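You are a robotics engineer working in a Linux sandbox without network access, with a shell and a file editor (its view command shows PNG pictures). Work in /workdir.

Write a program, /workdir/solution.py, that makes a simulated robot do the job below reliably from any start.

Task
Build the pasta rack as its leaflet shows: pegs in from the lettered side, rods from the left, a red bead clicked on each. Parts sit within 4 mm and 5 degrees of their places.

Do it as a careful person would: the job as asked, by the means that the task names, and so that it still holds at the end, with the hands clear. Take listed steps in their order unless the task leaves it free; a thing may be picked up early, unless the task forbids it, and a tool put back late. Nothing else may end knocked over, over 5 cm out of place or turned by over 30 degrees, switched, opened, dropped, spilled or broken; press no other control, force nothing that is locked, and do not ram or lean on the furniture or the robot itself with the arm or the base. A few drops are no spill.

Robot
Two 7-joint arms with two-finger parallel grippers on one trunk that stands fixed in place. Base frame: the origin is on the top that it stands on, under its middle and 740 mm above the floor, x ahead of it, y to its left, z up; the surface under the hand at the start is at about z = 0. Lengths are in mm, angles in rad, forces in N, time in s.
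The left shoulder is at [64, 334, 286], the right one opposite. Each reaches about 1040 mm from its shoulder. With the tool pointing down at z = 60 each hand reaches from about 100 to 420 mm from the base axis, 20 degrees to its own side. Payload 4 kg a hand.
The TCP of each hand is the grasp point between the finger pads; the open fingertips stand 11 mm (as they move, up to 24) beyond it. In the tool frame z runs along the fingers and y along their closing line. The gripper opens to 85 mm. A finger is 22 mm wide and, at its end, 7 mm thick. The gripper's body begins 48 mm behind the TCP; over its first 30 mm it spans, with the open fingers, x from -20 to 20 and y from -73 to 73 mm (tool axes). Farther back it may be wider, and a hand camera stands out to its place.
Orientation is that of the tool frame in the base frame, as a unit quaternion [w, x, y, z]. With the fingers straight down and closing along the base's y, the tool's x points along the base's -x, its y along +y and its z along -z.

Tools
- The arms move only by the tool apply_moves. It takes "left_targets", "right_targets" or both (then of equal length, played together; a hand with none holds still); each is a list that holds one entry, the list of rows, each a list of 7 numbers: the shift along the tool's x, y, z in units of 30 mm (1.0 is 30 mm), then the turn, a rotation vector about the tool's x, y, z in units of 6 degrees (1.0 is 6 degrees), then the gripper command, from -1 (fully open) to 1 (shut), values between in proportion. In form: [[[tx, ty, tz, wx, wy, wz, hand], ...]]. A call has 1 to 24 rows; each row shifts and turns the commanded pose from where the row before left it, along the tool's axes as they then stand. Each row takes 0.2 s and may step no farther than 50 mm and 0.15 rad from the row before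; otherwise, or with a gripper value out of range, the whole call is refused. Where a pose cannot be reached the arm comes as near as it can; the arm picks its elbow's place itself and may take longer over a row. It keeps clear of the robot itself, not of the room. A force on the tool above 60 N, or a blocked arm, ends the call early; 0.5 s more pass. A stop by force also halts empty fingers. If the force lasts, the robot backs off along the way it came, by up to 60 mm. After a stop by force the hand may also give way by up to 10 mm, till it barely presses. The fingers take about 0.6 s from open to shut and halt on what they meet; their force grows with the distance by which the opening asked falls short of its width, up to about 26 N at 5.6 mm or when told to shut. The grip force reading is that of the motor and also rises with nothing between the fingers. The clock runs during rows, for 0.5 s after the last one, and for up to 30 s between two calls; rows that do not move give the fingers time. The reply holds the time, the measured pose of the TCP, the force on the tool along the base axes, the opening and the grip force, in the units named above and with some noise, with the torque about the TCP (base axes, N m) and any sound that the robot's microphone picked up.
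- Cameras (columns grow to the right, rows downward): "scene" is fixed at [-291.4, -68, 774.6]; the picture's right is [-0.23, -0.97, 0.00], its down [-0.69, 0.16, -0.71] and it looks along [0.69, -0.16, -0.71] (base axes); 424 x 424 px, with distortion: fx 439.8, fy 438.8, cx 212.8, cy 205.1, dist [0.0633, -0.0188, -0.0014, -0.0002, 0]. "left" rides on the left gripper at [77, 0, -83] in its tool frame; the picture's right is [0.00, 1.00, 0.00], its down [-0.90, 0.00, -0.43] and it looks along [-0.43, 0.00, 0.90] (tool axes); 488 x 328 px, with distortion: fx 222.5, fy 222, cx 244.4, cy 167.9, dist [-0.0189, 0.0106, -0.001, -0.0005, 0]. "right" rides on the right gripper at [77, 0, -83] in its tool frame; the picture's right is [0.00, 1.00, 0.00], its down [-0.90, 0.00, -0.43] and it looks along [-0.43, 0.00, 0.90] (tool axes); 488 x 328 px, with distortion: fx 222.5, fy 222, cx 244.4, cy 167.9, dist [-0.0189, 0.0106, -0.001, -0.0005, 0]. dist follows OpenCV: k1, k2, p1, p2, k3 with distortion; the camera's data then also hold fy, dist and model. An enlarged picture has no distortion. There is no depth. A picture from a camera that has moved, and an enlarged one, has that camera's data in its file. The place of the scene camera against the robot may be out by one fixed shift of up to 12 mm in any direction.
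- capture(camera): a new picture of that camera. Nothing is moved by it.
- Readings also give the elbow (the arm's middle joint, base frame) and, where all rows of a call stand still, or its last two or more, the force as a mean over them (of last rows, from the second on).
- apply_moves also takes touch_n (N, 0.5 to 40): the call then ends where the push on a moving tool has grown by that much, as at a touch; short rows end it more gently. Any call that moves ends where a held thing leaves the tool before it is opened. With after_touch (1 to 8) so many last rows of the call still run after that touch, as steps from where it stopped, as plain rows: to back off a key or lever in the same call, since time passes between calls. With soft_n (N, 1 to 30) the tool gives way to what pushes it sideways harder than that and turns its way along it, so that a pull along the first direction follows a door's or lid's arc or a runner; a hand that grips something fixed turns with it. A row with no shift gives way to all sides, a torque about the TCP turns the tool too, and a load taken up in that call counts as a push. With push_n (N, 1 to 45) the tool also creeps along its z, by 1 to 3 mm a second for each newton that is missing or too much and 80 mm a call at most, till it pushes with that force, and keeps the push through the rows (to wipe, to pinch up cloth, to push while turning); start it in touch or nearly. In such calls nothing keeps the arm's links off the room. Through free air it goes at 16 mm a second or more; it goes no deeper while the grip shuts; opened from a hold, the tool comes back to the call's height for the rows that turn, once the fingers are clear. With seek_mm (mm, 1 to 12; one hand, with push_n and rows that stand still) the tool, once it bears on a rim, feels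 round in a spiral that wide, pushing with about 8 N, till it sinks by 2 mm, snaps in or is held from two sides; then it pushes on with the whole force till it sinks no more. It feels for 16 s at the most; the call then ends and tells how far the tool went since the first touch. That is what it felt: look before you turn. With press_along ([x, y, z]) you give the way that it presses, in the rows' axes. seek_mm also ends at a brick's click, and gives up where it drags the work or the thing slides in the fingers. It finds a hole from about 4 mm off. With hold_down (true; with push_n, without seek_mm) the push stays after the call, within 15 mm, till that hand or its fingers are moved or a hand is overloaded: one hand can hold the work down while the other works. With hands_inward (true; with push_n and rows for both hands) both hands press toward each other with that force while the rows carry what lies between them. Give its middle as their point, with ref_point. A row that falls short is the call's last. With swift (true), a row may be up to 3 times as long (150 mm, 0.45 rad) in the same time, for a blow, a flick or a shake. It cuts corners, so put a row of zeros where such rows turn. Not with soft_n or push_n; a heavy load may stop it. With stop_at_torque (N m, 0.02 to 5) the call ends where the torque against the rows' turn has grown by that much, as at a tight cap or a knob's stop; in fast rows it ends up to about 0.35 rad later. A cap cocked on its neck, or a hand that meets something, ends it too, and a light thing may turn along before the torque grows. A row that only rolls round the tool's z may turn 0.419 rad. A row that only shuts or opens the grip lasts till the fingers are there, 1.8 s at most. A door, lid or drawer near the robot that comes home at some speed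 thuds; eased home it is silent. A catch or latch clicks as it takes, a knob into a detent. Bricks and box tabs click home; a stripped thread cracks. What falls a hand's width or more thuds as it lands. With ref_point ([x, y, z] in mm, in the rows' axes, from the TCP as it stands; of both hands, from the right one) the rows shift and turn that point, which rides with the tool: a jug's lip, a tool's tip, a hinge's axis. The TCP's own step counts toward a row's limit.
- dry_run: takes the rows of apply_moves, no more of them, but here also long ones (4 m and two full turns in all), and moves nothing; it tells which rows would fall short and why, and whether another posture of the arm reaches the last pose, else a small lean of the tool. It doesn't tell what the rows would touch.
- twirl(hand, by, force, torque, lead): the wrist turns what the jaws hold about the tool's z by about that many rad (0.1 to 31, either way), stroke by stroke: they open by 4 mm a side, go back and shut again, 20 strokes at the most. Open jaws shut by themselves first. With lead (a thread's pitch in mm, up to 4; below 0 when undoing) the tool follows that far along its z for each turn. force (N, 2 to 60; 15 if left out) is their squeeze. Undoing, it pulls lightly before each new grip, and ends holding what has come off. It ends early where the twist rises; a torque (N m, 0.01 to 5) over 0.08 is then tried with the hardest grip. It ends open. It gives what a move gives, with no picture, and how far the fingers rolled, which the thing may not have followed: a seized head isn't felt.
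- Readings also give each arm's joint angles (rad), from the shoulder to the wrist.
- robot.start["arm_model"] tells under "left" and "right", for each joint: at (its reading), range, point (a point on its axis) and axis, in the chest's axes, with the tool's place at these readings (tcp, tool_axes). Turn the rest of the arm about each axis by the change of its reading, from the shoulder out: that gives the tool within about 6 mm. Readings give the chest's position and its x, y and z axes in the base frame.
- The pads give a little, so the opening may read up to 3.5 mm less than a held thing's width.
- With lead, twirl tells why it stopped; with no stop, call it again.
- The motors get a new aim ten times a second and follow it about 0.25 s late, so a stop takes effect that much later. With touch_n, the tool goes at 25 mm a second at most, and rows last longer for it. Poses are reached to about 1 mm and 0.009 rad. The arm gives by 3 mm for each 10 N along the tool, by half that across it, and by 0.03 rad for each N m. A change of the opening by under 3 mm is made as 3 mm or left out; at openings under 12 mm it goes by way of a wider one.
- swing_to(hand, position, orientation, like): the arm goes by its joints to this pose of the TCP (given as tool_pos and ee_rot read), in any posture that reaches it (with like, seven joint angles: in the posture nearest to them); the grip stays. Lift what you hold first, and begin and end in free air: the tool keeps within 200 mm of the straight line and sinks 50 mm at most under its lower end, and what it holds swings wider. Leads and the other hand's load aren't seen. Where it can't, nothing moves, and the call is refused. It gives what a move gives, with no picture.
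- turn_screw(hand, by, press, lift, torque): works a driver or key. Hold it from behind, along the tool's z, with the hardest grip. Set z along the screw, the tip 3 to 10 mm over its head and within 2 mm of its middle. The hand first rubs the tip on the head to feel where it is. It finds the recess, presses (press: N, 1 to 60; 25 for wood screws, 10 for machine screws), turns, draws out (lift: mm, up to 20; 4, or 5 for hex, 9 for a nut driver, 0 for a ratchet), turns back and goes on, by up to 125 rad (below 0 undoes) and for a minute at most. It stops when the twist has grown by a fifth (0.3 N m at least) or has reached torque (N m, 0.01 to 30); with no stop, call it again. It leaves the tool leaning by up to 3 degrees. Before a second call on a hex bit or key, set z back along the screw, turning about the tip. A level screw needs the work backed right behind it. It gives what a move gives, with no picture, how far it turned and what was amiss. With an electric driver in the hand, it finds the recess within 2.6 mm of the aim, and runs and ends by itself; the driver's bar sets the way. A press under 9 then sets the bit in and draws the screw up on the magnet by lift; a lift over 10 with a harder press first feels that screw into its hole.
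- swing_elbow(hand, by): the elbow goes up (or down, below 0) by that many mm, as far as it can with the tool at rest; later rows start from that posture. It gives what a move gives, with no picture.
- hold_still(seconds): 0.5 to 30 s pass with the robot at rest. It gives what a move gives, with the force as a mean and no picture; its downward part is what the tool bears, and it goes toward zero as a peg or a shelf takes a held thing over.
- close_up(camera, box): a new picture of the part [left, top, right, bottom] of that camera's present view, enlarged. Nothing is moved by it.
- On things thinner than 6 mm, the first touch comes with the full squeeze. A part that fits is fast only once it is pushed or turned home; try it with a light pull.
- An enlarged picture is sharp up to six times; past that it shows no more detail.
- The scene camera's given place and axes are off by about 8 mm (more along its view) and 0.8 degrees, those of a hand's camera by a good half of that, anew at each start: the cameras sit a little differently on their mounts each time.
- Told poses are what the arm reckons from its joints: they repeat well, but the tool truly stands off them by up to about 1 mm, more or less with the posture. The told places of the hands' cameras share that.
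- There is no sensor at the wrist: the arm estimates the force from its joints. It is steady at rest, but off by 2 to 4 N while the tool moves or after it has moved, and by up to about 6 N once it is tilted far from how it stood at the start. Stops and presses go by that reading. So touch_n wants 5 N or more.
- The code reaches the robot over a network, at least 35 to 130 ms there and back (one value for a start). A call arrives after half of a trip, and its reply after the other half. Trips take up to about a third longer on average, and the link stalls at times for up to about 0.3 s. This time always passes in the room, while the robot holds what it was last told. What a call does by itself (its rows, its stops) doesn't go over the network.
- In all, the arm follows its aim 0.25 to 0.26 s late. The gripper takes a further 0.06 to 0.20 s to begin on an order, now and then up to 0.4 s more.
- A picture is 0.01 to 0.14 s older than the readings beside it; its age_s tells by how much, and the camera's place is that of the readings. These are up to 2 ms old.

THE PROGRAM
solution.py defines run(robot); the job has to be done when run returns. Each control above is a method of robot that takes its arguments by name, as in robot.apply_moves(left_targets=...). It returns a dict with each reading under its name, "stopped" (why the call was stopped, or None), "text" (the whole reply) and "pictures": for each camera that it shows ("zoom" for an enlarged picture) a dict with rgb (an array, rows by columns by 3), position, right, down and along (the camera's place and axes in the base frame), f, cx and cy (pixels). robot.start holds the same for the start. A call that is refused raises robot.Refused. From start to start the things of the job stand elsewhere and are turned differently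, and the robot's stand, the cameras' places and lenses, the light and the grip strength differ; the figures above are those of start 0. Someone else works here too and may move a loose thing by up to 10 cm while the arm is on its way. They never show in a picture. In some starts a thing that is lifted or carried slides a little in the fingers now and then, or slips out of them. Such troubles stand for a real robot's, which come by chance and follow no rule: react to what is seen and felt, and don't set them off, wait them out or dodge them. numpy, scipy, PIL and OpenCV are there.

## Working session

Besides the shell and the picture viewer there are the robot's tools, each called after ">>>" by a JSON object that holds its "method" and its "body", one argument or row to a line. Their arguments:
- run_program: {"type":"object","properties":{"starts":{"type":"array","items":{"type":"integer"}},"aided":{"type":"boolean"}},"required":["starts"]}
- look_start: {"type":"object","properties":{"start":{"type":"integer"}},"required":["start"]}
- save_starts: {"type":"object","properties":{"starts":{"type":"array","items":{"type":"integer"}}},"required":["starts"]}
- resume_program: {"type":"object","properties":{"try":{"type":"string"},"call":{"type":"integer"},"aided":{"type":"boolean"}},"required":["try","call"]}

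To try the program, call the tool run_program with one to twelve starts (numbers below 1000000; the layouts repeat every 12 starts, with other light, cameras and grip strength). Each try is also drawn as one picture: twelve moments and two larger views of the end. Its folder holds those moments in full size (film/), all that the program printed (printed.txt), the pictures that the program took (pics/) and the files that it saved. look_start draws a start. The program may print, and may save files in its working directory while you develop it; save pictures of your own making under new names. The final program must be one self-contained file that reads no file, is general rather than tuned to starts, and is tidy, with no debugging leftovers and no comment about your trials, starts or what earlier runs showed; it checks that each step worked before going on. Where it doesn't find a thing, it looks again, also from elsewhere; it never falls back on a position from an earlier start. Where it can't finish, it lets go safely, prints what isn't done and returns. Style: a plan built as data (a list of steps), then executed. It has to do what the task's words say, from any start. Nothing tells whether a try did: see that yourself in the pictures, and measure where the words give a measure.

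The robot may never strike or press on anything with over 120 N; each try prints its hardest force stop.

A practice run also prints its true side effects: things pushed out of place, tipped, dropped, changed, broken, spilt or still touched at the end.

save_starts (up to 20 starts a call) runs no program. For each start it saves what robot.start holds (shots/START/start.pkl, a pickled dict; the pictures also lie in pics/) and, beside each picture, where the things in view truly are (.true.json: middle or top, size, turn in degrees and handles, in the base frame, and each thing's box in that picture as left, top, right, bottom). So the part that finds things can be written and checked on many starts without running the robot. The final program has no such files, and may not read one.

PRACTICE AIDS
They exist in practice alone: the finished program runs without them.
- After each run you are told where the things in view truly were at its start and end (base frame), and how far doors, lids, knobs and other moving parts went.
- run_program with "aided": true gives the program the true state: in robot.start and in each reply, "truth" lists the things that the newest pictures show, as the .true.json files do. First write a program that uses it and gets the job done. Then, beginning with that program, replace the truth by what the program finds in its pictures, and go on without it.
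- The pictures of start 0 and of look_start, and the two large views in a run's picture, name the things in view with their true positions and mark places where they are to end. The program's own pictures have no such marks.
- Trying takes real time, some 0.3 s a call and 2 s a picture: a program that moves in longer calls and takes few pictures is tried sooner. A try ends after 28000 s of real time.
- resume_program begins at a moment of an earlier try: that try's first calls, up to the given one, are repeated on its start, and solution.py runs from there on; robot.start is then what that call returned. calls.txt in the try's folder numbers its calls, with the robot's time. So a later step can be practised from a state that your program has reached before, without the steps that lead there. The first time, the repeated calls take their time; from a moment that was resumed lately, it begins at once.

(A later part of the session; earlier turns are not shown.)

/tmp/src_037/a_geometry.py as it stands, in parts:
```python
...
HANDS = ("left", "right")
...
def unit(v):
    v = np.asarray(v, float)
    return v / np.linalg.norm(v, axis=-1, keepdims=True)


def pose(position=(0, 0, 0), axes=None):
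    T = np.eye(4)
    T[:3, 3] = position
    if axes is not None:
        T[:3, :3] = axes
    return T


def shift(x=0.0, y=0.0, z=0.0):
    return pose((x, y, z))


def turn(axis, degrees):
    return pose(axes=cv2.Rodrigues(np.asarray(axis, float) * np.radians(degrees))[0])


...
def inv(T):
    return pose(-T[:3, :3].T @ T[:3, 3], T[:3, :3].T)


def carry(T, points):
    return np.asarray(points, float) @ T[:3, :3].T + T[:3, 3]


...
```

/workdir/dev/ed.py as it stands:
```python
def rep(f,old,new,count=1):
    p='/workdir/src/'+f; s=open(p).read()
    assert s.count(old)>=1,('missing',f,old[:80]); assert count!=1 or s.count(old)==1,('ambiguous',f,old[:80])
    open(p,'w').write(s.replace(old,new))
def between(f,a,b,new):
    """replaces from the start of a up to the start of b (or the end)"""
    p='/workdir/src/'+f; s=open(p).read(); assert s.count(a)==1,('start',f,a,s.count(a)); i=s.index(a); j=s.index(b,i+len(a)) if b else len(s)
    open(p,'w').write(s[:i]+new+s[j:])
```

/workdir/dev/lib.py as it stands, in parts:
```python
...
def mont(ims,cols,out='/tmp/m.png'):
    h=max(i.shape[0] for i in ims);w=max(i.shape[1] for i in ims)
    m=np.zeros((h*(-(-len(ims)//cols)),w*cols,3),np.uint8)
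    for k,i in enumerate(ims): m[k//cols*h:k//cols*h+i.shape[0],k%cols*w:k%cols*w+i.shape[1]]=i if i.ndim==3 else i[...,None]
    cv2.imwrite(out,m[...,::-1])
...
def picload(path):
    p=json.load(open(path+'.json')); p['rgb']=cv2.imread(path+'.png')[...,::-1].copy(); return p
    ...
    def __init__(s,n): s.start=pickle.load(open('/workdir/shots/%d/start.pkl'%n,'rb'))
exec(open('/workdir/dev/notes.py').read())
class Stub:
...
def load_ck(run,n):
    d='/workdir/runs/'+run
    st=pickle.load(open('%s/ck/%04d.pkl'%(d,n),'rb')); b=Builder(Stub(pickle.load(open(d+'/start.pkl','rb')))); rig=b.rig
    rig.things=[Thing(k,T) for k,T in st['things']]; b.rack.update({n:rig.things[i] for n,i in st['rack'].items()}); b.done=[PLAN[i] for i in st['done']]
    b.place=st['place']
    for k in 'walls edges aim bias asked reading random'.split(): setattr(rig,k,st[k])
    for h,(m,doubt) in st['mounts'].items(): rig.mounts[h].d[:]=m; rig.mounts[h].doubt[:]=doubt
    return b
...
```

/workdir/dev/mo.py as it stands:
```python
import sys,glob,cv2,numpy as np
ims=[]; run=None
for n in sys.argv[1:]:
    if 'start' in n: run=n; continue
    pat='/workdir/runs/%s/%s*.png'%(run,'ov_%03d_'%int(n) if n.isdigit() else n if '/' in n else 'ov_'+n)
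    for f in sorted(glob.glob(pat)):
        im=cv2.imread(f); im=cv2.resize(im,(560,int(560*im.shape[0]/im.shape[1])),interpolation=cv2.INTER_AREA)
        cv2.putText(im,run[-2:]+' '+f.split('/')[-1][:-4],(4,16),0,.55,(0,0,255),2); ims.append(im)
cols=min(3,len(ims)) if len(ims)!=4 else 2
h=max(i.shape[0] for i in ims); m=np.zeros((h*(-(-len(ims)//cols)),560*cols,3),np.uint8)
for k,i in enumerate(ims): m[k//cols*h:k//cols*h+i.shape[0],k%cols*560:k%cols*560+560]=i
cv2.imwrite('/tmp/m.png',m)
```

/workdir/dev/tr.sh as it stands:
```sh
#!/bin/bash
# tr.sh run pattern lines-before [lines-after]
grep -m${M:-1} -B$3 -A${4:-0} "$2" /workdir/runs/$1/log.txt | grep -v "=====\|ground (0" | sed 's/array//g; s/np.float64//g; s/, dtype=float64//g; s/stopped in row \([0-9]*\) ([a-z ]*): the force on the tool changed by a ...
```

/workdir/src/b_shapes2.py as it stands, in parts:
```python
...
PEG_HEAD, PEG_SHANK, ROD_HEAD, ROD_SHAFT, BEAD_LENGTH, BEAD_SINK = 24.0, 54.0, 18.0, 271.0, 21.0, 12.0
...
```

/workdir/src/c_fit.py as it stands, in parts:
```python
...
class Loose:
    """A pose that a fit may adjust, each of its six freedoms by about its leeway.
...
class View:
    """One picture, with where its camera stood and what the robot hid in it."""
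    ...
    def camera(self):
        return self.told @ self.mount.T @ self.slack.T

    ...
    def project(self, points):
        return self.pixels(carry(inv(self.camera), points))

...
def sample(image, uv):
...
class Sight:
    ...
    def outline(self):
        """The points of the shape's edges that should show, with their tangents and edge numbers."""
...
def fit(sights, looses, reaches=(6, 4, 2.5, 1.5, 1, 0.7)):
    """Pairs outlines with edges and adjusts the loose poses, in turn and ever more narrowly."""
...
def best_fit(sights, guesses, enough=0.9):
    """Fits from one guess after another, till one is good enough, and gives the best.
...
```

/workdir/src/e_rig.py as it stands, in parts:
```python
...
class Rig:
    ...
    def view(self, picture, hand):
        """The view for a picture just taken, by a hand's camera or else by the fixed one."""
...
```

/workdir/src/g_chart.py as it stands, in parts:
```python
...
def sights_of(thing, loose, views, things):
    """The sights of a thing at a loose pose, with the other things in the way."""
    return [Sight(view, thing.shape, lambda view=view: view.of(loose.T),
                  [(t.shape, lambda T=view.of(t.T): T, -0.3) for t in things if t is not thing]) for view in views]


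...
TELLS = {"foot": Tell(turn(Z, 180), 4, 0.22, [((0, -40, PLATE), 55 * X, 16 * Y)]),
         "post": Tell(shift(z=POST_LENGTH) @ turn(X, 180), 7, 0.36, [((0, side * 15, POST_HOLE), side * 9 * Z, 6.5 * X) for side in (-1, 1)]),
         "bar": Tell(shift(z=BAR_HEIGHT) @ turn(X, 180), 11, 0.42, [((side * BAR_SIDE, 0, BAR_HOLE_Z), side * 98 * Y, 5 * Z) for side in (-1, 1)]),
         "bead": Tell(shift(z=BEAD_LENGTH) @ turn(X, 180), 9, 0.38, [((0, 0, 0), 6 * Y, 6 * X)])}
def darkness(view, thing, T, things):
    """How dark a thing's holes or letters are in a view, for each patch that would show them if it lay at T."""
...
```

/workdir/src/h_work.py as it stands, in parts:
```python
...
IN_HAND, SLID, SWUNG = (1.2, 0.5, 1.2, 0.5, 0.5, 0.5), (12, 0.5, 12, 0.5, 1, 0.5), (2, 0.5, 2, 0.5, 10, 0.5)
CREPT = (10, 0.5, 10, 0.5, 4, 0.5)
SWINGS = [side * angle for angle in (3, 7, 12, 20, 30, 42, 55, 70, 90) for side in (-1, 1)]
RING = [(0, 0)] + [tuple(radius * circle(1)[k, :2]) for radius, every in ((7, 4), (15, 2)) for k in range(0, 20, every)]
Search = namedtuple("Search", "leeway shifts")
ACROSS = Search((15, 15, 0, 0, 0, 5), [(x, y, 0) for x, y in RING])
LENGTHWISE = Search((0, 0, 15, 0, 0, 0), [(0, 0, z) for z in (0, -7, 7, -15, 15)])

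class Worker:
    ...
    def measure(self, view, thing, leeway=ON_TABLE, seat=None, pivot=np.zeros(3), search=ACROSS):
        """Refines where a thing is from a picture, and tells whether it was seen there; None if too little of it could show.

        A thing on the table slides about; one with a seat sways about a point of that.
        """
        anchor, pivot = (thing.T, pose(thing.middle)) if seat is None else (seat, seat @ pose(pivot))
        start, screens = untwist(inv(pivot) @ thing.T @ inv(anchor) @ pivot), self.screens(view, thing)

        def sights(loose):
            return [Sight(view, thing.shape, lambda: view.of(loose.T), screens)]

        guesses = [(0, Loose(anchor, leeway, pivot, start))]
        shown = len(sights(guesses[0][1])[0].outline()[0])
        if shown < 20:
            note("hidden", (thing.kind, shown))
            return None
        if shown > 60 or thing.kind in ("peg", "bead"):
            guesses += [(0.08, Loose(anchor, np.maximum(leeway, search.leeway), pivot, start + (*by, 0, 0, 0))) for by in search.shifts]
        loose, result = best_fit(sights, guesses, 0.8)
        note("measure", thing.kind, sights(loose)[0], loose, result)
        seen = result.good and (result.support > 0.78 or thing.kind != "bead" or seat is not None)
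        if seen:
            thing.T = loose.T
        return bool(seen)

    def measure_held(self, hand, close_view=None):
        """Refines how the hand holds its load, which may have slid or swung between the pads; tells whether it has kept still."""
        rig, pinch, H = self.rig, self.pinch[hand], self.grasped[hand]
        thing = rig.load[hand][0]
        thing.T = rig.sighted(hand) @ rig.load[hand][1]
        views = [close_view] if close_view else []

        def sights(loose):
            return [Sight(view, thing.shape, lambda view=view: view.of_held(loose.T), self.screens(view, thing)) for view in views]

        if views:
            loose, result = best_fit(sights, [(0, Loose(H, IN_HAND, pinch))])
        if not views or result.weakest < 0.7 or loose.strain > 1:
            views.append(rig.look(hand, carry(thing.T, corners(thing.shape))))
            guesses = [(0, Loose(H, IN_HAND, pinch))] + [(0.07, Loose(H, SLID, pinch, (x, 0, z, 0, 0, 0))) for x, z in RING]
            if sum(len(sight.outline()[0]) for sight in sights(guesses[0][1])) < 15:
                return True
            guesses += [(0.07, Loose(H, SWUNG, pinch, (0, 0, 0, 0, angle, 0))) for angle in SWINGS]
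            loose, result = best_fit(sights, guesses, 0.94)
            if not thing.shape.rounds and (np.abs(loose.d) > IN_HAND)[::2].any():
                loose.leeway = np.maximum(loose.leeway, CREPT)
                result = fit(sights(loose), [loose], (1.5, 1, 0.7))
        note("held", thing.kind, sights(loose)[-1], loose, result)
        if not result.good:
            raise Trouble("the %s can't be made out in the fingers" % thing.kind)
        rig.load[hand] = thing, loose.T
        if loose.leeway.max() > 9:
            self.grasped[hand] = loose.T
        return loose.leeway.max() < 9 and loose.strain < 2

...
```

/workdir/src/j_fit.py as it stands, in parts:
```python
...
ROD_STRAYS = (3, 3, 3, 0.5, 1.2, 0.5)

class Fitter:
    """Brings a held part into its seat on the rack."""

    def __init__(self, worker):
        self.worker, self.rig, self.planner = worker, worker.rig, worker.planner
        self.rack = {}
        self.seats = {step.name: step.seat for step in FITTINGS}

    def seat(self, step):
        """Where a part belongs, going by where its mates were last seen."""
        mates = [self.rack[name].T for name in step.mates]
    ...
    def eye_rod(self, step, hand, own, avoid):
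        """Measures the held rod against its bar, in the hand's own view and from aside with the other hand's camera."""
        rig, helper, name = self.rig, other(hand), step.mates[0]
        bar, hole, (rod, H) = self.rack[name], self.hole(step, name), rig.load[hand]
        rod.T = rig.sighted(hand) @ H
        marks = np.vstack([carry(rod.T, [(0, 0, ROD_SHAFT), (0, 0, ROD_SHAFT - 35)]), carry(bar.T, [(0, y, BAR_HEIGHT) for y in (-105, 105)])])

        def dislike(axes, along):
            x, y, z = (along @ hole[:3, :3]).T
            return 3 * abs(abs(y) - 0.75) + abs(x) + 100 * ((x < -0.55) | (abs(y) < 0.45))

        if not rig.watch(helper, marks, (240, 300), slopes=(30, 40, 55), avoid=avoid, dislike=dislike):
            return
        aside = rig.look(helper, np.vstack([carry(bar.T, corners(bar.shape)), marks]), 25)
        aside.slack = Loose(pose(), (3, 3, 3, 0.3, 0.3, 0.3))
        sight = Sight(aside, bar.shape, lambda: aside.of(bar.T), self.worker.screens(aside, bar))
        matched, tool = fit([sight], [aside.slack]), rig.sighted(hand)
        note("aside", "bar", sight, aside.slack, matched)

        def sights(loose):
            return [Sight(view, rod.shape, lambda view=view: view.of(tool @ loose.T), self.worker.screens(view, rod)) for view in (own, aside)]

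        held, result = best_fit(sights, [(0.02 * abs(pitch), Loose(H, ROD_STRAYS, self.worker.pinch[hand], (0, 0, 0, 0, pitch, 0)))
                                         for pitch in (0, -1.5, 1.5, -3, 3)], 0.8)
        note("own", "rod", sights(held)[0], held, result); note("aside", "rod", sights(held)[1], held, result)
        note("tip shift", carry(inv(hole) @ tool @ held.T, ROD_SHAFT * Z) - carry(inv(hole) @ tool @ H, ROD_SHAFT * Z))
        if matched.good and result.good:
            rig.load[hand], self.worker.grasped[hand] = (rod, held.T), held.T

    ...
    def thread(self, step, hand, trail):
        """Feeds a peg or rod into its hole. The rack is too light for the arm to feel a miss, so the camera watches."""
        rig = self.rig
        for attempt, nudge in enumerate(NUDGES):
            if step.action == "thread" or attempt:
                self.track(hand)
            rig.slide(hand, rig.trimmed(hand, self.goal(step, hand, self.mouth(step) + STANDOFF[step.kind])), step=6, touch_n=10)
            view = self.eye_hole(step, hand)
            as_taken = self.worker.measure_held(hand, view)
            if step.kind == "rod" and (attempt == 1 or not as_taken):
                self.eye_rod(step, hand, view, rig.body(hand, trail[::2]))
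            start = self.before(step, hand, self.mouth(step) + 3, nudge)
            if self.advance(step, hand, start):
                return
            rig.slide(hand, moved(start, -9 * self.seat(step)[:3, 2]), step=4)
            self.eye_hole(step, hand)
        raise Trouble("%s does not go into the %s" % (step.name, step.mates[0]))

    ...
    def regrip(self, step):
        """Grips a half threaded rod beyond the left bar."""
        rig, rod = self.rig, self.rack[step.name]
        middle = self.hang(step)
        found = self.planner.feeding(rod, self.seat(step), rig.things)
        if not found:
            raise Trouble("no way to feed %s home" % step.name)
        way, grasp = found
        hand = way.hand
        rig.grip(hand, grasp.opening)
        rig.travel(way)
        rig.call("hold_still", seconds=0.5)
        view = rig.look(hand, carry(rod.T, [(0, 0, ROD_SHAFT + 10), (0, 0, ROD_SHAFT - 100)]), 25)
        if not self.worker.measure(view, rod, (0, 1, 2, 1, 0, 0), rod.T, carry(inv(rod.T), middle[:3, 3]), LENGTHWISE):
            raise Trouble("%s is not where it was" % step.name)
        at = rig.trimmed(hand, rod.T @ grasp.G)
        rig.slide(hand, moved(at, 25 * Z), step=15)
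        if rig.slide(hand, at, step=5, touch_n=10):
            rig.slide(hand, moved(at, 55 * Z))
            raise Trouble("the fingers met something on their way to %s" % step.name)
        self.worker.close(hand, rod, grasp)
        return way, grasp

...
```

```bash
cd /workdir; sed -n '/^class Loose/,$p' src/c_fit.py
```

```text
class Loose:
    """A pose that a fit may adjust, each of its six freedoms by about its leeway.

    The freedoms are along and about the axes of the pivot, a pose given like T itself.
    """

    def __init__(self, T, leeway, pivot=None, start=(0, 0, 0, 0, 0, 0)):
        self.pivot = T if pivot is None else pivot
        self.rest, self.leeway, self.d = inv(self.pivot) @ T, np.array(leeway, float), np.array(start, float)
        self.doubt = self.leeway.copy()

    @property
    def T(self):
        return self.pivot @ twist(self.d) @ self.rest

    @property
    def strain(self):
        return ((self.d / np.maximum(self.leeway, 1e-6)) ** 2).sum()


class View:
    """One picture, with where its camera stood and what the robot hid in it."""

    def __init__(self, picture, mount, hand=None, lens=None, opening=0.0, balls=NO_BALLS):
        self.rgb = np.asarray(picture["rgb"])
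        self.height, self.width = self.rgb.shape[:2]
        axes = np.column_stack([picture["right"], picture["down"], picture["along"]])
        self.told = pose(picture["position"], Rotation.from_matrix(axes).as_matrix())
        self.f = np.array([picture["f"], picture.get("fy", picture["f"])], float)
        self.centre = np.array([picture["cx"], picture["cy"]], float) - 0.5
        self.dist = picture.get("dist")
        self.mount, self.hand, self.lens, self.opening, self.balls = mount, hand, lens, opening, balls
        self.slack = Loose(np.eye(4), (0.4, 0.4, 0.4, 0.1, 0.1, 0.1))
        self.subject, self.blurred = None, {}

    @property
    def camera(self):
        return self.told @ self.mount.T @ self.slack.T

    @property
    def tool(self):
        """The pose of the tool that bears this camera."""
        return self.told @ inv(self.lens)

    def of(self, T):
        return inv(self.camera) @ T

    def of_held(self, T):
        return inv(self.lens @ self.mount.T) @ T

    def hides(self, seen, margin=1.5):
        """Which points, given in the camera's frame, lie behind a part of the robot."""
        hidden = behind_balls(self.camera[:3, 3], carry(self.camera, seen), self.balls)
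        if self.hand:
            camera = self.lens @ self.mount.T
            hidden |= behind_boxes(camera[:3, 3], carry(camera, seen), finger_boxes(self.opening), margin)
        return hidden

    def pixels(self, q):
        """Pixels of points given in the camera's frame; far outside for what is out of sight."""
        depth = np.maximum(q[..., 2:], 1e-3)
        xy = q[..., :2] / depth
        r2 = (xy ** 2).sum(-1, keepdims=True)
        if self.dist is not None:
            k1, k2, p1, p2 = self.dist[:4]
            x, y = xy[..., :1], xy[..., 1:]
            xy = xy * (1 + k1 * r2 + k2 * r2 ** 2) + np.concatenate(
                [2 * p1 * x * y + p2 * (r2 + 2 * x * x), 2 * p2 * x * y + p1 * (r2 + 2 * y * y)], -1)
        return np.where(r2 < 2.5, xy * self.f + self.centre, -1e4)

    def project(self, points):
        return self.pixels(carry(inv(self.camera), points))

    def inside(self, uv, border=2):
        return ((uv >= border) & (uv <= np.array([self.width, self.height]) - 1 - border)).all(-1)


def sample(image, uv):
    uv = np.asarray(uv, np.float32)
    flat = uv.reshape(-1, 2)
    rows = -(-len(flat) // 1000)
    padded = np.zeros((max(rows, 1) * 1000, 2), np.float32)
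    padded[:len(flat)] = flat
    out = cv2.remap(image, padded.reshape(-1, 1000, 2), None, cv2.INTER_LINEAR, borderMode=cv2.BORDER_REPLICATE)
    return out.reshape((-1,) + image.shape[2:])[:len(flat)].reshape(uv.shape[:-1] + image.shape[2:])


def behind_box(eye, points, centre, half):
    """Whether the sight line from the eye to each point passes through an upright box."""
    ray = points - eye
    ray = np.where(np.abs(ray) < 1e-9, 1e-9, ray)
    a, b = (centre - half - eye) / ray, (centre + half - eye) / ray
    enter, leave = np.minimum(a, b).max(-1), np.maximum(a, b).min(-1)
    return (enter < leave) & (enter < 1) & (leave > 0)


def behind_boxes(eye, points, boxes, margin=0.0):
    """Whether the sight line from the eye to each point passes through one of the placed boxes."""
    hidden = np.zeros(len(points), bool)
    for frame, half, *_ in boxes:
        hidden |= behind_box(carry(frame, eye), carry(frame, points), 0, half + margin)
    return hidden


def behind_balls(eye, points, balls):
    """Whether the sight line from the eye to each point passes through one of the balls."""
    centres, length = balls[:, :3] - eye, np.linalg.norm(points - eye, axis=1, keepdims=True)
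    along = (points - eye) / length @ centres.T
    return (((centres ** 2).sum(1) - along ** 2 < balls[:, 3] ** 2) & (along > 0) & (along < length)).any(1)


class Sight:
    """A shape in a view; place() gives its pose in that camera's frame."""

    def __init__(self, view, shape, place, screens=()):
        self.view, self.shape, self.place, self.screens = view, shape, place, screens

    def outline(self):
        """The points of the shape's edges that should show, with their tangents and edge numbers."""
        T = self.place()
        points, tangents, edge = self.shape.outline(inv(T)[:3, 3])
        seen = carry(T, points)
        keep = self.view.inside(self.view.pixels(seen), 4) & ~self.view.hides(seen)
        for shape, place, margin in self.screens:
            back = inv(place())
            for centre, half in shape.boxes:
                keep &= ~behind_box(back[:3, 3], carry(back, seen), centre, half + margin)
        return points[keep], tangents[keep], edge[keep]

    def profiles(self, reach):
        """Edge strength across each outline point, out to reach mm on both sides.

        A cylinder's sides are referred to its axis, as its apparent width says little about its distance.
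        """
        rim, tangents, edge = self.outline()
        points = np.where(((edge < 0) & (tangents[:, 2] > 0.999))[:, None], rim * Z, rim)
        T, view = self.place(), self.view
        uv, anchor = view.pixels(carry(T, rim)), view.pixels(carry(T, points))
        along = view.pixels(carry(T, points + tangents * 0.1)) - anchor
        along /= np.linalg.norm(along, axis=1, keepdims=True) + 1e-9
        normal = along[:, ::-1] * (1, -1)
        scale = view.f[0] / np.median(carry(T, points)[:, 2]) if len(points) else 1.0
        span = max(reach * scale, 2.5)
        step = max(0.5, round(span / 7.5) / 4)
        offsets = np.arange(-np.ceil(span / step), np.ceil(span / step) + 1) * step
        if step not in view.blurred:
            view.blurred[step] = cv2.GaussianBlur(view.rgb.astype(np.float32), (0, 0), max(0.8, step))
        image = view.blurred[step]
        line = uv[:, None] + offsets[:, None] * normal[:, None]
        gap = max(0.75, step) * normal[:, None]
        sides = [sum(sample(image, line + side * gap + k * along[:, None]) for k in (-2, 0, 2)) / 3
                 for side in (-1, 1)]
        change = (sides[1] - sides[0]) / (np.maximum(sides[0], sides[1]).mean(-1, keepdims=True) + 25)
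        grey = change.mean(-1)
        strength = np.sqrt(grey ** 2 + 4 * ((change - grey[..., None]) ** 2).mean(-1))
        steep = np.linalg.norm(sides[1] - sides[0], axis=-1)
        strength[~view.inside(line)] = 0
        return points, edge, anchor, normal, offsets, strength, steep, scale

    def match(self, reach):
        """Pairs each outline point with the likeliest edge in the picture."""
        points, edge, uv, normal, offsets, strength, steep, self.scale = self.profiles(reach)
        peak = np.zeros_like(strength)
        peak[:, 1:-1] = (steep[:, 1:-1] >= steep[:, :-2]) & (steep[:, 1:-1] > steep[:, 2:])
        worth = np.sqrt(np.minimum(strength, 0.25))
        shared = np.zeros_like(worth)
        for number in np.unique(edge):
            rows = edge == number
            shared[rows] = cv2.blur(worth[rows], (3, 9))
        score = peak * (strength > 0.02) * worth * shared * np.exp(-0.8 * (offsets / offsets[-1]) ** 2)
        best = np.clip(score.argmax(1), 1, len(offsets) - 2)
        rows = np.arange(len(points))
        found = score[rows, best] > 0
        a, b, c = (steep[rows, best + k] for k in (-1, 0, 1))
        fine = np.clip(0.5 * (a - c) / np.minimum(a - 2 * b + c, -1e-6), -0.5, 0.5)
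        offset = offsets[best] + fine * (offsets[1] - offsets[0])
        self.points, self.normal, self.target = points, normal, uv + offset[:, None] * normal
        self.trust = np.minimum(strength[rows, best] / 0.1, 1.0) * found

    def errors(self):
        return ((self.view.pixels(carry(self.place(), self.points)) - self.target) * self.normal).sum(1)


class Fit(namedtuple("Fit", "support weakest count")):
    @property
    def good(self):
        return self.support > 0.55 and self.weakest > 0.17 and self.count >= 12


def adjust(sights, looses, reach):
    """Adjusts the loose poses till the outlines' points lie on the edges that they were paired with, within about reach.

    Tells what share of the edges was met: in all, and among those that bear on the worst freedom.
    """
    free = [(loose, k) for loose in looses for k in range(6) if loose.leeway[k] > 0]
    leeway, now = np.array([(loose.leeway[k], loose.d[k]) for loose, k in free]).T
    scale = np.concatenate([np.full(len(s.points), s.scale) for s in sights])
    trust = np.concatenate([s.trust for s in sights])
    noise = 1.5 + 0.6 * scale
    errors = np.concatenate([s.errors() for s in sights])
    slopes = np.zeros((len(errors), len(free)))
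    for column, (loose, k) in enumerate(free):
        loose.d[k] += 0.01
        slopes[:, column] = (np.concatenate([s.errors() for s in sights]) - errors) / 0.01
        loose.d[k] -= 0.01
    slopes[np.abs(slopes) > 1e3] = 0
    step = np.zeros(len(free))
    for share, pull in ((1.0, 0.1), (0.6, 0.1), (0.4, 0.1), (0.3, 0.1), (0.25, 0.1), (0.25, 1.0)):
        width = np.maximum(share * reach * scale, 0.6 + 0.1 * scale)
        weight = trust / noise ** 2 / (1 + ((errors + slopes @ step) / width) ** 2) ** 2
        hessian = slopes.T @ (slopes * weight[:, None]) + np.diag(pull / leeway ** 2)
        step = -np.linalg.solve(hessian, slopes.T @ (weight * errors) + pull * now / leeway ** 2)
    for (loose, k), change, doubt in zip(free, step, np.sqrt(np.diag(np.linalg.inv(hessian)))):
        loose.d[k] += change
        loose.doubt[k] = doubt
    met = np.minimum(2 * trust, 1) / (1 + ((errors + slopes @ step) / (0.8 + 0.6 * scale)) ** 4)
    slopes, blind = slopes / noise[:, None], np.eye(len(free)) / 1.5 ** 2
    shares = np.linalg.eigvals(np.linalg.solve(slopes.T @ slopes + blind, slopes.T @ (slopes * met[:, None]) + blind))
    return Fit(met.sum() / max(len(met), 1), shares.real.min(), len(met))


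def fit(sights, looses, reaches=(6, 4, 2.5, 1.5, 1, 0.7)):
    """Pairs outlines with edges and adjusts the loose poses, in turn and ever more narrowly."""
    for reach in reaches:
        for sight in sights:
            sight.match(reach)
        result = adjust(sights, looses, reach)
    return result


def best_fit(sights, guesses, enough=0.9):
    """Fits from one guess after another, till one is good enough, and gives the best.

    A guess is a handicap and a loose pose; sights(loose) gives the sights that depend on it.
    """
    best = -np.inf, None, None
    for handicap, loose in guesses:
        result = fit(sights(loose), [loose])
        score = (result.support + result.weakest) / 2 - handicap - 0.01 * loose.strain
        if score > best[0]:
            best = score, loose, result
        if score > enough:
            break
    return best[1:]
```

```bash
cd /workdir; python dev/mo.py 041_start8 1048 1032 1028 1033 1037 1003; cp /tmp/m.png /tmp/m1.png; grep -n -E "TROUBLE" runs/041_start8/log.txt | head -4; W=130 dev/tr.sh 041_start8 "TROUBLE rod 4 does not" 8 12 | head -48
```

```text
72:#158 TROUBLE the foot is not where it was
238:#455 TROUBLE a part slipped out of the fingers (test)
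451:#747 TROUBLE rod 4 does not go into the right cross bar
560:#881 TROUBLE rod 4 does not go into the right cross bar
#736 measure bar sup 0.99 0.97 n 299 [ 1.13 -0.83 0.11 0.14 -0.71 -3.11] WIDE
#737 measure foot sup 0.93 0.90 n 54 [ 1.51 -0.81 -0. 0. 0. -0.74] 
#739 measure bar sup 0.98 0.94 n 283 [ 1.93 -0.84 -0.07 0.2 -0.41 -2.2 ] 
#739 held rod sup 1.00 0.99 n 31 [-0.21 -0.14 -0.04 0.12 -0.03 -0.06] 
#744 pushed t=1118.1 pos [324.9 242.5 286. ] F [ 4.8 6.3 -2.6] open 9.6 43.7 
#745 measure bar sup 0.97 0.93 n 273 [ 6.21 -0.55 0.39 0.27 0.16 -2.71] 
#745 inside [12. 3.96 32.61]
#747 measure bar sup 0.98 0.94 n 292 [ 0.77 -0.68 0.18 0.23 -0.78 -2.92] 
#747 TROUBLE rod 4 does not go into the right cross bar
#752 measure foot sup 0.94 0.83 n 130 [ 3.03 -1.89 -0. 0. 0. -1.71] 
#753 measure rod sup 0.71 0.43 n 186 [-0.13 -0.65 2.56 -0.59 1.95 0. ] 
#753 seated rod 4 (True, ([-5.67, -2.32, 2.67, -0.59, 1.95, 0. ]), ([-6.04, -1.48, 6.56, -0.46, 2.03, 0. ]))
#754 measure rod sup 0.83 0.56 n 141 [ 2.27 4.62 -1.39 -0.11 -0.11 -0.01] WIDE
#754 seated rod 3 (True, ([ 2.27, 4.62, -1.39, -0.11, -0.11, -0.01]), ([ 2.05, 5.14, 1.73, 0.03, -0.06, -0.01]))
#755 measure rod sup 0.69 0.43 n 116 [-3.46 -2.82 0.63 -0.03 -0.29 -0. ] WIDE
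#755 seated rod 2 (True, ([-3.46, -2.82, 0.63, -0.03, -0.29, -0. ]), ([-3.75, -2.31, 2.95, 0.13, -0.27, -0. ]))
#758 measure rod sup 0.85 0.59 n 133 [-6.1 0.05 3.44 -0.54 0.37 0.09] WIDE
#758 seated rod 1 (True, ([-6.1 , 0.05, 3.44, -0.54, 0.37, 0.09]), ([-6.46, 0.55, 4.98, -0.37, 0.35, 0.09]))
#762 measure peg sup 0.96 0.89 n 46 [ 0.5 -1.39 0.56 -0.13 -0.01 0. ] WIDE
#762 seated right peg (True, ([ 0.5 , -1.39, 0.56, -0.13, -0.01, 0. ]), ([ 0.5 , -1.39, 0.56, -0.13, -0.01, 0. ]))
#763 measure peg sup 0.98 0.91 n 49 [-4.8 -2.13 0.09 0.06 0.07 0. ] WIDE
```

View /tmp/m1.png

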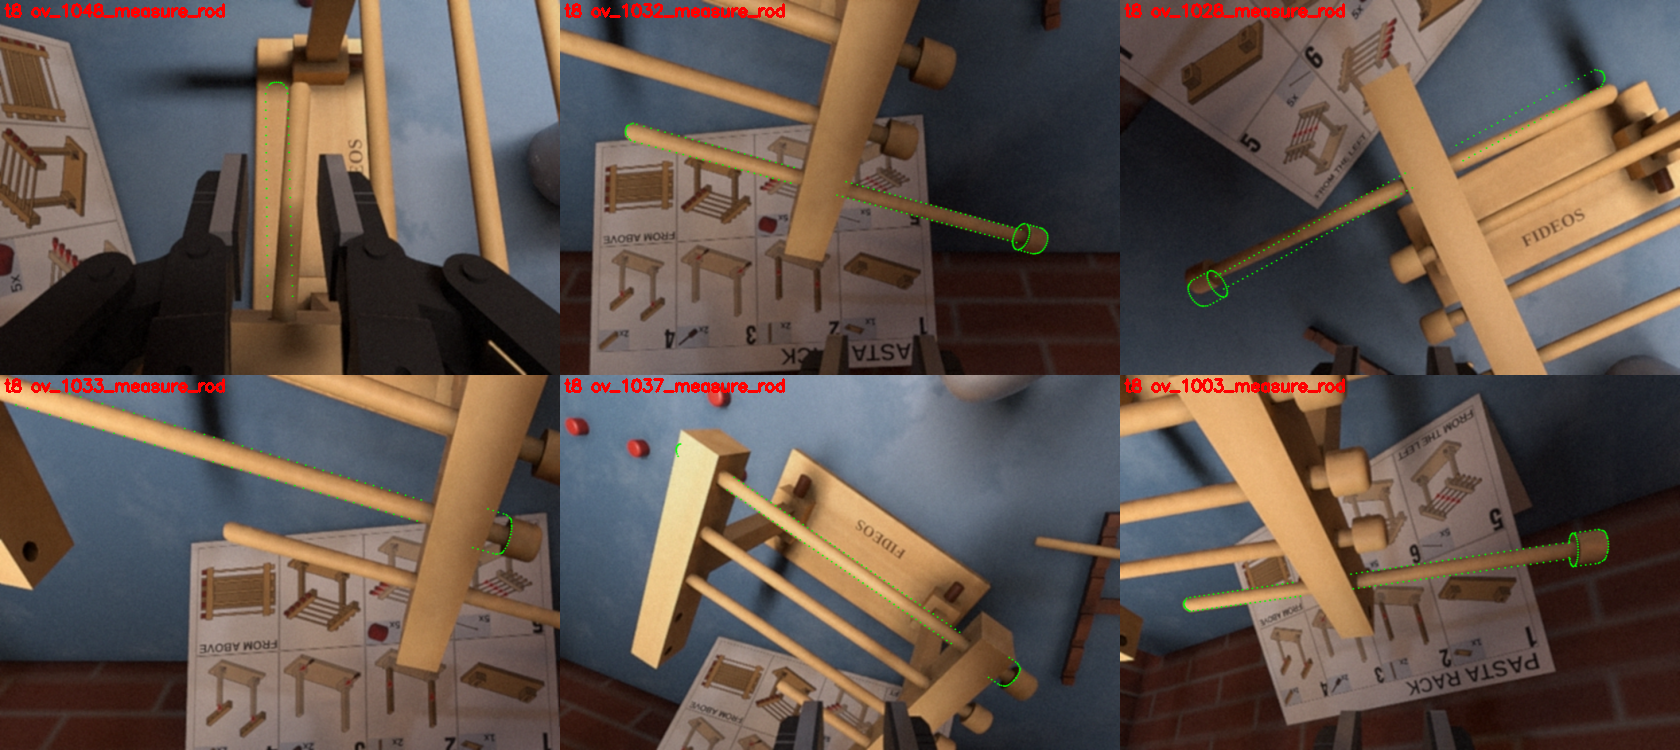

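```bash
cd /workdir; cat dev/lib.py | head -60; cat > /tmp/e1.py <<'EOF'
import sys; sys.path.insert(0,'/workdir/dev')
from ed import *
rep('h_work.py','''ACROSS = Search((15, 15, 0, 0, 0, 5), [(x, y, 0) for x, y in RING])
LENGTHWISE = Search((0, 0, 15, 0, 0, 0), [(0, 0, z) for z in (0, -7, 7, -15, 15)])''',
'''ACROSS = Search((15, 15, 0, 0, 0, 5), [(x, y, 0, 0, 0, 0) for x, y in RING])
ASKEW = Search((0, 0, 15, 6, 0, 0), [(0, 0, z, yaw, 0, 0) for yaw in (0, -4, 4, -8, 8) for z in (0, -7, 7, -15, 15)])''')
rep('h_work.py','pivot, start + (*by, 0, 0, 0))) for by in search.shifts]','pivot, start + by)) for by in search.shifts]')
rep('h_work.py','if shown > 60 or thing.kind in ("peg", "bead"):','if shown > 60 or thing.kind in ("peg", "bead") or search is ASKEW:')
rep('j_fit.py','middle[:3, 3]), LENGTHWISE)','middle[:3, 3]), ASKEW)')
rep('h_work.py','''CREPT = (10, 0.5, 10, 0.5, 4, 0.5)
''','''CREPT, GUIDED = (10, 0.5, 10, 0.5, 4, 0.5), (1, 0.5, 12, 0.5, 0.5, 0)
''')
rep('h_work.py','''    def measure_held(self, hand, close_view=None):
        """Refines how the hand holds its load, which may have slid or swung between the pads; tells whether it has kept still."""
''','''    def measure_held(self, hand, close_view=None, guided=False):
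        """Refines how the hand holds its load, and tells whether that has kept still.

        It may have slid or swung between the pads; if a hole guides it, it can only have slid lengthwise.
        """
''')
rep('h_work.py','''            guesses = [(0, Loose(H, IN_HAND, pinch))] + [(0.07, Loose(H, SLID, pinch, (x, 0, z, 0, 0, 0))) for x, z in RING]
            if sum(len(sight.outline()[0]) for sight in sights(guesses[0][1])) < 15:
                return True
            guesses += [(0.07, Loose(H, SWUNG, pinch, (0, 0, 0, 0, angle, 0))) for angle in SWINGS]
''','''            guesses = [(0, Loose(H, IN_HAND, pinch))]
            if sum(len(sight.outline()[0]) for sight in sights(guesses[0][1])) < 15:
                return True
            if guided:
                guesses += [(0.07, Loose(H, GUIDED, pose(pinch[:3, 3], H[:3, :3]), (0, 0, z, 0, 0, 0))) for z in (0, -6, 6, -12, 12)]
            else:
                guesses += [(0.07, Loose(H, SLID, pinch, (x, 0, z, 0, 0, 0))) for x, z in RING]
                guesses += [(0.07, Loose(H, SWUNG, pinch, (0, 0, 0, 0, angle, 0))) for angle in SWINGS]
''')
rep('j_fit.py','as_taken = self.worker.measure_held(hand, view)','as_taken = self.worker.measure_held(hand, view, step.action == "feed")')
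rep('j_fit.py','''        held, result = best_fit(sights, [(0.02 * abs(pitch), Loose(H, ROD_STRAYS, self.worker.pinch[hand], (0, 0, 0, 0, pitch, 0)))
                                         for pitch in (0, -1.5, 1.5, -3, 3)], 0.8)
''','''        pinch = self.worker.pinch[hand]
        guesses = [(0.02 * abs(pitch), Loose(H, ROD_STRAYS, pinch, (0, 0, 0, 0, pitch, 0))) for pitch in (0, -1.5, 1.5, -3, 3)]
        guesses += [(0.04, Loose(look_alike(H, slid, pinch, rig.lens[hand]), ROD_STRAYS, pinch)) for slid in (-4, 4, -8, 8, -13, 13)]
        held, result = best_fit(sights, guesses, 0.8)
''')
rep('j_fit.py','''

class Fitter:''','''

def look_alike(H, slid, pinch, lens):
    """A held rod's pose if it had slid so far, and swung just so that its tip shows at the same place in the hand's camera."""
    tip = carry(H, ROD_SHAFT * Z)
    across = np.cross(Y, tip - lens[:3, 3])
    swung = -slid * (H[:3, 2] @ across) / (np.cross(Y, tip + slid * H[:3, 2] - pinch[:3, 3]) @ across)
    return pinch @ turn(Y, np.degrees(swung)) @ inv(pinch) @ H @ shift(z=slid)


class Fitter:''')
EOF
python /tmp/e1.py; dev/b.sh; ls runs/041_start1/pics | head -5; cat runs/041_start1/pics/$(ls runs/041_start1/pics | grep json | sed -n 20p)
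```

```text
import glob,pickle,sys,time,json
for _f in sorted(glob.glob('/workdir/src/*.py')): exec(compile(open(_f).read(),_f,'exec'))
np.set_printoptions(precision=2, suppress=True, linewidth=170)
def draw(sights,sc=2,gamma=1):
    v=sights[0].view
    im=cv2.resize((255*(v.rgb/255.)**gamma).astype(np.uint8),None,fx=sc,fy=sc,interpolation=cv2.INTER_CUBIC)
    for s in sights:
        p,_,_=s.outline()
        for u in v.pixels(carry(s.place(),p)): cv2.circle(im,tuple(int(a) for a in ((u+.5)*sc-.5)*16),16,(0,255,0),-1,cv2.LINE_AA,4)
        if hasattr(s,'target'):
            for u,e in zip(s.target,s.errors()):
                if abs(e)>1: cv2.circle(im,tuple(int(a) for a in ((u+.5)*sc-.5)*16),16,(255,0,255),-1,cv2.LINE_AA,4)
    return im
def mont(ims,cols,out='/tmp/m.png'):
    h=max(i.shape[0] for i in ims);w=max(i.shape[1] for i in ims)
    m=np.zeros((h*(-(-len(ims)//cols)),w*cols,3),np.uint8)
    for k,i in enumerate(ims): m[k//cols*h:k//cols*h+i.shape[0],k%cols*w:k%cols*w+i.shape[1]]=i if i.ndim==3 else i[...,None]
    cv2.imwrite(out,m[...,::-1])
def dimfit(sights,looses,make,dims,names,reaches=(2,1,1,.7,.7),sig=3):
    """joint fit of poses and dimensions (dev only)"""
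    dims=np.array(dims,float)
    for reach in reaches:
        for s in sights: s.shape=make(dims)[s.key]
        fit(sights,looses,(reach,))
        for s in sights: s.match(reach)
        free=[(l,k) for l in looses for k in range(6) if l.leeway[k]>0]
        err=lambda: np.concatenate([s.errors() for s in sights]); e=err(); J=[]
        for l,k in free:
            l.d[k]+=.01;J.append((err()-e)/.01);l.d[k]-=.01
        for k in range(len(dims)):
            d=dims.copy();d[k]+=.002;new=make(d);col=[]
            for s in sights:
                eye=inv(s.place())[:3,3]
                P=np.vstack([new[s.key].marks[:,:3],new[s.key].outline(eye)[0]])
                if not len(s.points): continue
                from scipy.spatial import cKDTree
                idx=cKDTree(P).query(s.points)[1]; old=s.points; e0=s.errors(); ok=np.linalg.norm(P[idx]-old,axis=1)<.01
                s.points=P[idx]; col.append((s.errors()-e0)/.002*ok); s.points=old
            J.append(np.concatenate(col))
        J=np.array(J).T; lee=np.r_[[l.leeway[k] for l,k in free],[sig]*len(dims)]; now=np.r_[[l.d[k] for l,k in free],np.zeros(len(dims))]
        sc=np.concatenate([np.full(len(s.points),s.scale) for s in sights]);tr=np.concatenate([s.trust for s in sights]); st=np.zeros(len(lee))
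        for sh in (1,.6,.4,.3,.25):
            w=tr/(1.5+.6*sc)**2/(1+((e+J@st)/np.maximum(sh*reach*sc,.6))**2)**2
            H=J.T@(J*w[:,None])+np.diag(lee**-2); st=-np.linalg.solve(H,J.T@(w*e)+now/lee**2)
        for (l,k),c in zip(free,st): l.d[k]+=c
        dims+=st[len(free):]
    for s in sights: s.shape=make(dims)[s.key]
    print('support',fit(sights,looses,(.7,)))
    for n,d,s in zip(names,dims,np.sqrt(np.diag(np.linalg.inv(H)))[len(free):]): print('  %s %.2f +- %.2f'%(n,d,s))
    return dims
def vload(d):
    v=View.__new__(View); v.__dict__.update(d); v.mount=Loose(d['mount'],[0]*6); v.slack=Loose(np.eye(4),(0.3,0.3,0.3,.06,.06,.06)); return v
def picload(path):
    p=json.load(open(path+'.json')); p['rgb']=cv2.imread(path+'.png')[...,::-1].copy(); return p
class Shot:
    Refused=Exception
    def __init__(s,n): s.start=pickle.load(open('/workdir/shots/%d/start.pkl'%n,'rb'))
exec(open('/workdir/dev/notes.py').read())
class Stub:
    Refused=Exception; n=0
000_left.json
000_left.png
000_right.json
000_right.png
000_scene.json
{"position": [473.9, 307.0, 116.1], "right": [-0.2176, -0.728, 0.6501], "down": [-0.7929, 0.5203, 0.3173], "along": [-0.5692, -0.4463, -0.6904], "f": 267.1, "cx": 192.9, "cy": 202.8, "age_s": 0.027}
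```

```bash
cd /workdir; sed -n 60,100p dev/lib.py; ls runs/041_start1/pics | grep png | sed -n 1,40p | tr '\n' ' '; ls runs/041_start1/ck | head -3
```

```text
    Refused=Exception; n=0
    def __init__(s,start): s.start=start
def load_views(path):
    start,dumps,reading=pickle.load(open(path,'rb')); rig=Rig(Stub(start)); rig.reading=reading; views=[]
    for d in dumps:
        v=vload(d); v.mount=rig.mounts[v.hand]; views.append(v)
    return rig,views
def chartpic(views,things,z=16):
    sh,w=layer(views,z); im=np.dstack([sh[...,1]*255,sh[...,0]*255,(w>0)*120]).astype(np.uint8); im=cv2.resize(im,None,fx=2,fy=2)
    for t in things:
        for c,h in t.shape.boxes:
            p=carry(t.T,c+h*np.array(list(itertools.product((-1,1),repeat=3))))[:,:2]
            cv2.polylines(im,[cv2.convexHull((((p-CORNER)/CELL+.5)*2)[:,::-1].astype(np.int32))],True,(0,200,0),1)
    return im[::-1,::-1]
def load_world(d,views=True):
    w=pickle.load(open(d+'/world.pkl','rb')); rig,vs=load_views(d+'/views.pkl')
    for h,m in w['mounts'].items(): rig.mounts[h].d[:]=m
    rig.things=[Thing(k,T) for k,T in w['things']]; rig.walls,rig.edges=w['walls'],w['edges']
    return rig,vs
def load_ck(run,n):
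    d='/workdir/runs/'+run
    st=pickle.load(open('%s/ck/%04d.pkl'%(d,n),'rb')); b=Builder(Stub(pickle.load(open(d+'/start.pkl','rb')))); rig=b.rig
    rig.things=[Thing(k,T) for k,T in st['things']]; b.rack.update({n:rig.things[i] for n,i in st['rack'].items()}); b.done=[PLAN[i] for i in st['done']]
    b.place=st['place']
    for k in 'walls edges aim bias asked reading random'.split(): setattr(rig,k,st[k])
    for h,(m,doubt) in st['mounts'].items(): rig.mounts[h].d[:]=m; rig.mounts[h].doubt[:]=doubt
    return b
class Fake:
    """kinematic stand-in for swings"""
    class Refused(Exception): pass
    def __init__(s,rig): s.rig=rig; s.start=rig.robot.start; s.n=0; s.travel=0; rig.robot=s; RIG[0]=None
    def set(s,hand,q):
        r=dict(s.rig.reading,stopped=None,text=''); T=s.rig.arms[hand].tool(np.array(q)[None])[0]; x,y,z,w=Rotation.from_matrix(T[:3,:3]).as_quat()
        s.travel+=np.abs(np.array(q)-s.rig.joints(hand)).max(); r[hand+'_joint angles']=list(q); r[hand+'_tool_pos']=T[:3,3]; r[hand+'_ee_rot']=[w,x,y,z]; s.n+=1; return r
    def swing_to(s,hand,position,orientation,like): return s.set(hand,like)
    def hold_still(s,seconds): return dict(s.rig.reading,stopped=None,text='')
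000_left.png 000_right.png 000_scene.png 010_left.png 014_right.png 017_right.png 021_left.png 025_right.png 030_left.png 035_left.png 040_left.png 044_right.png 047_left.png 051_zoom.png 059_zoom.png 066_zoom.png 076_zoom.png 085_zoom.png 092_zoom.png 1000_zoom.png 1001_zoom.png 1007_zoom.png 1009_zoom.png 1011_zoom.png 1012_zoom.png 1014_zoom.png 1015_zoom.png 1018_zoom.png 1020_zoom.png 1023_zoom.png 1024_zoom.png 1026_zoom.png 1027_zoom.png 1033_zoom.png 1035_zoom.png 1036_zoom.png 1038_zoom.png 1039_zoom.png 1045_zoom.png 1047_zoom.png 0000.pkl
0101.pkl
0153.pkl
```

```bash
cd /workdir; cat > /tmp/holes.py <<'EOF'
exec(open('/workdir/dev/lib.py').read())
import os
def spot(view,T,centre,a,b,r):
    # a along the part, b across
    ua,ub=unit(a),unit(b)
    disc=np.array([(i,j) for i in np.linspace(-1,1,5) for j in np.linspace(-1,1,5) if i*i+j*j<=1])*r*.6
    ring=np.array([(np.cos(t),np.sin(t)) for t in np.radians([0,35,-35,180,145,215])])*r*2
    best=0
    for di in (-3,-1.5,0,1.5,3):
        for dj in (-1.5,0,1.5):
            f=lambda q: sample(view.rgb,view.project(carry(T,centre+(q+(di,dj))@np.array([ua,ub]))))[:,0].astype(float)
            rr=f(ring); best=max(best,1-f(disc).mean()/(min(rr[:3].mean(),rr[3:].mean())+1))
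    return best
rows=[]
for d in sorted(glob.glob('/workdir/runs/03[789]_*')+glob.glob('/workdir/runs/041_*')):
    cks=sorted(os.listdir(d+'/ck'))
    if len(cks)<2: continue
    n=int(cks[1][:4]); b=load_ck(os.path.basename(d),n); rig=b.rig
    for f in sorted(glob.glob(d+'/pics/*.png')):
        k,cam=os.path.basename(f)[:-4].split('_')[:2]
        if int(k)>n or cam=='scene': continue
        p=picload(f[:-4])
        for pi,post in enumerate(t for t in rig.things if t.kind=='post'):
            vs=[View(p,rig.mounts[h],h,rig.lens[h],85.) for h in ([cam] if cam!='zoom' else HANDS)]
            ok=[v for v in vs if darkness(v,post,post.T,rig.things) or darkness(v,post,post.T@TELLS['post'].flip,rig.things)]
            if not ok: continue
            sup=[]
            for v in ok:
                l=Loose(post.T,(1,1,0,0,0,.3),pose(post.middle)); r=fit(sights_of(post,l,[v],rig.things),[l],(2,1)); sup.append(r.support-.05*l.strain)
            v=ok[int(np.argmax(sup))]
            if max(sup)<.45: continue
            for flip,T in enumerate((post.T,post.T@TELLS['post'].flip)):
                m=darkness(v,post,T,rig.things)
                if m:
                    c,a,bb=max(TELLS['post'].patches,key=lambda q:unit(v.camera[:3,3]-carry(T,np.array(q[0])))@T[:3,:3]@unit(np.cross(q[1],q[2])))
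                    e=v.camera[:3,3]-carry(T,np.array(c)); sl=unit(e)@T[:3,:3]@unit(np.cross(a,bb))
                    uv=v.project(carry(T,np.array(c))); s=v.f[0]/np.linalg.norm(e)
                    crop=cv2.resize(cv2.getRectSubPix(v.rgb,(int(40*s),int(40*s)),tuple(map(float,uv))),(64,64),interpolation=cv2.INTER_CUBIC)
                    rows.append((os.path.basename(d),pi,k,flip,m[0],spot(v,T,np.array(c),a,bb,4.2),sl,s,crop))
pickle.dump(rows,open('/tmp/holes.pkl','wb'))
for flip in (0,1):
    R=sorted([r for r in rows if r[3]==flip],key=lambda r:r[5])
    print(flip,len(R)); print(' new',np.array([r[5] for r in R])); print(' old',np.array([r[4] for r in R])); print(' px',np.array([r[6]*r[7] for r in R]).round(1))
EOF
OMP_NUM_THREADS=1 python /tmp/holes.py
```

```text
0 7
 new [0.   0.11 0.2  0.25 0.3  0.39 0.53]
 old [0.5  0.33 0.38 0.3  0.34 0.48 0.54]
 px [1.1 0.4 0.4 0.5 0.4 1.1 1.3]
1 9
 new [0.   0.   0.   0.02 0.02 0.02 0.02 0.02 0.03]
 old [0.15 0.43 0.17 0.29 0.11 0.16 0.26 0.32 0.2 ]
 px [0.7 0.9 0.5 0.7 0.7 0.7 0.5 0.7 0.6]
```

```bash
cd /workdir; for d in runs/03[789]_* runs/041_*; do echo -n "$(basename $d):$(ls $d/pics 2>/dev/null | wc -l) "; done; echo; df -h /workdir | tail -1; python - <<'EOF'
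exec(open('/workdir/dev/lib.py').read())
rows=pickle.load(open('/tmp/holes.pkl','rb')); rows.sort(key=lambda r:(r[3],r[5]))
for r in rows: print(r[:4],np.round(r[4:8],2))
mont([cv2.resize(r[8],None,fx=2,fy=2) for r in rows],8)
EOF
```

```text
037_start12:558 037_start13:182 037_start14:504 037_start15:566 037_start16:556 037_start17:708 037_start18:724 037_start19:398 037_start20:316 037_start21:640 037_start22:578 037_start23:298 038_start24:82 038_start25:134 038_start26:92 038_start27:472 038_start28:158 038_start29:272 038_start30:406 038_start31:64 038_start32:186 038_start33:460 038_start34:56 038_start35:76 039_start36:286 039_start37:506 039_start40:622 039_start42:600 041_start1:808 041_start10:840 041_start3:644 041_start5:630 041_start6:1132 041_start8:626 
/dev/vda        252G  7.8G   74G  10% /
('038_start33', 0, '100', 0) [0.5  0.   0.6  1.76]
('041_start10', 0, '073', 0) [0.33 0.11 0.51 0.74]
('041_start10', 1, '094', 0) [0.38 0.2  0.73 0.58]
('038_start34', 1, '088', 0) [0.3  0.25 0.84 0.57]
('041_start8', 0, '072', 0) [0.34 0.3  0.61 0.7 ]
('038_start28', 0, '111', 0) [0.48 0.39 0.82 1.4 ]
('038_start28', 0, '107', 0) [0.54 0.53 0.69 1.96]
('038_start28', 0, '107', 1) [0.15 0.   0.48 1.37]
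('041_start10', 1, '131', 1) [0.43 0.   0.72 1.19]
('041_start10', 0, '135', 1) [0.17 0.   0.59 0.93]
('041_start10', 1, '135', 1) [0.29 0.02 0.72 0.9 ]
('038_start28', 1, '111', 1) [0.11 0.02 0.58 1.29]
('041_start10', 0, '131', 1) [0.16 0.02 0.61 1.23]
('038_start28', 1, '114', 1) [0.26 0.02 0.56 0.95]
('038_start28', 0, '111', 1) [0.32 0.02 0.63 1.08]
('038_start28', 1, '117', 1) [0.2  0.03 0.58 1.04]
```

View /tmp/m.png

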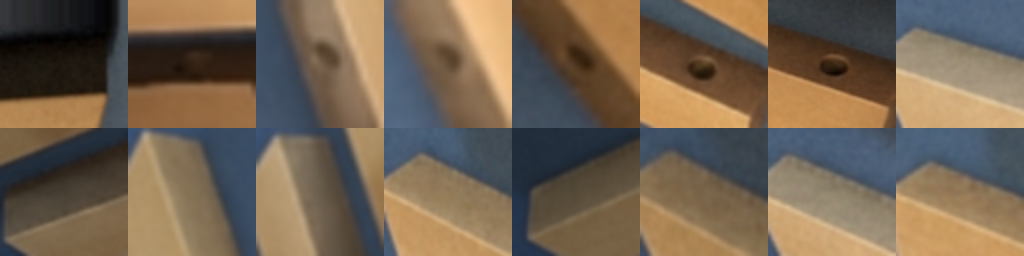

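```bash
cd /workdir; cat > /tmp/t.py <<'EOF'
exec(open('/workdir/dev/lib.py').read())
b=load_ck('041_start1',101); rig=b.rig
print(sorted(f.split('/')[-1] for f in glob.glob('/workdir/runs/041_start1/pics/[01][0-9][0-9]_*.png'))[12:26])
p=picload('/workdir/runs/041_start1/pics/101_zoom'); print({k:v for k,v in p.items() if k!='rgb'})
for post in [t for t in rig.things if t.kind=='post']:
  for h in HANDS:
    v=View(p,rig.mounts[h],h,rig.lens[h],85.)
    l=Loose(post.T,(1,1,0,0,0,.3),pose(post.middle))
    print(h,darkness(v,post,post.T,rig.things),darkness(v,post,post.T@TELLS['post'].flip,rig.things),fit(sights_of(post,l,[v],rig.things),[l],(2,1)), rig.mounts[h].d)
EOF
python /tmp/t.py
```

```text
['047_left.png', '051_zoom.png', '059_zoom.png', '066_zoom.png', '076_zoom.png', '085_zoom.png', '092_zoom.png', '104_zoom.png', '118_zoom.png', '125_zoom.png', '131_zoom.png', '132_right.png', '139_right.png', '141_right.png']Traceback (most recent call last):
  File "/tmp/t.py", line 4, in <module>
    p=picload('/workdir/runs/041_start1/pics/101_zoom'); print({k:v for k,v in p.items() if k!='rgb'})
  File "<string>", line 54, in picload
FileNotFoundError: [Errno 2] No such file or directory: '/workdir/runs/041_start1/pics/101_zoom.json'
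```

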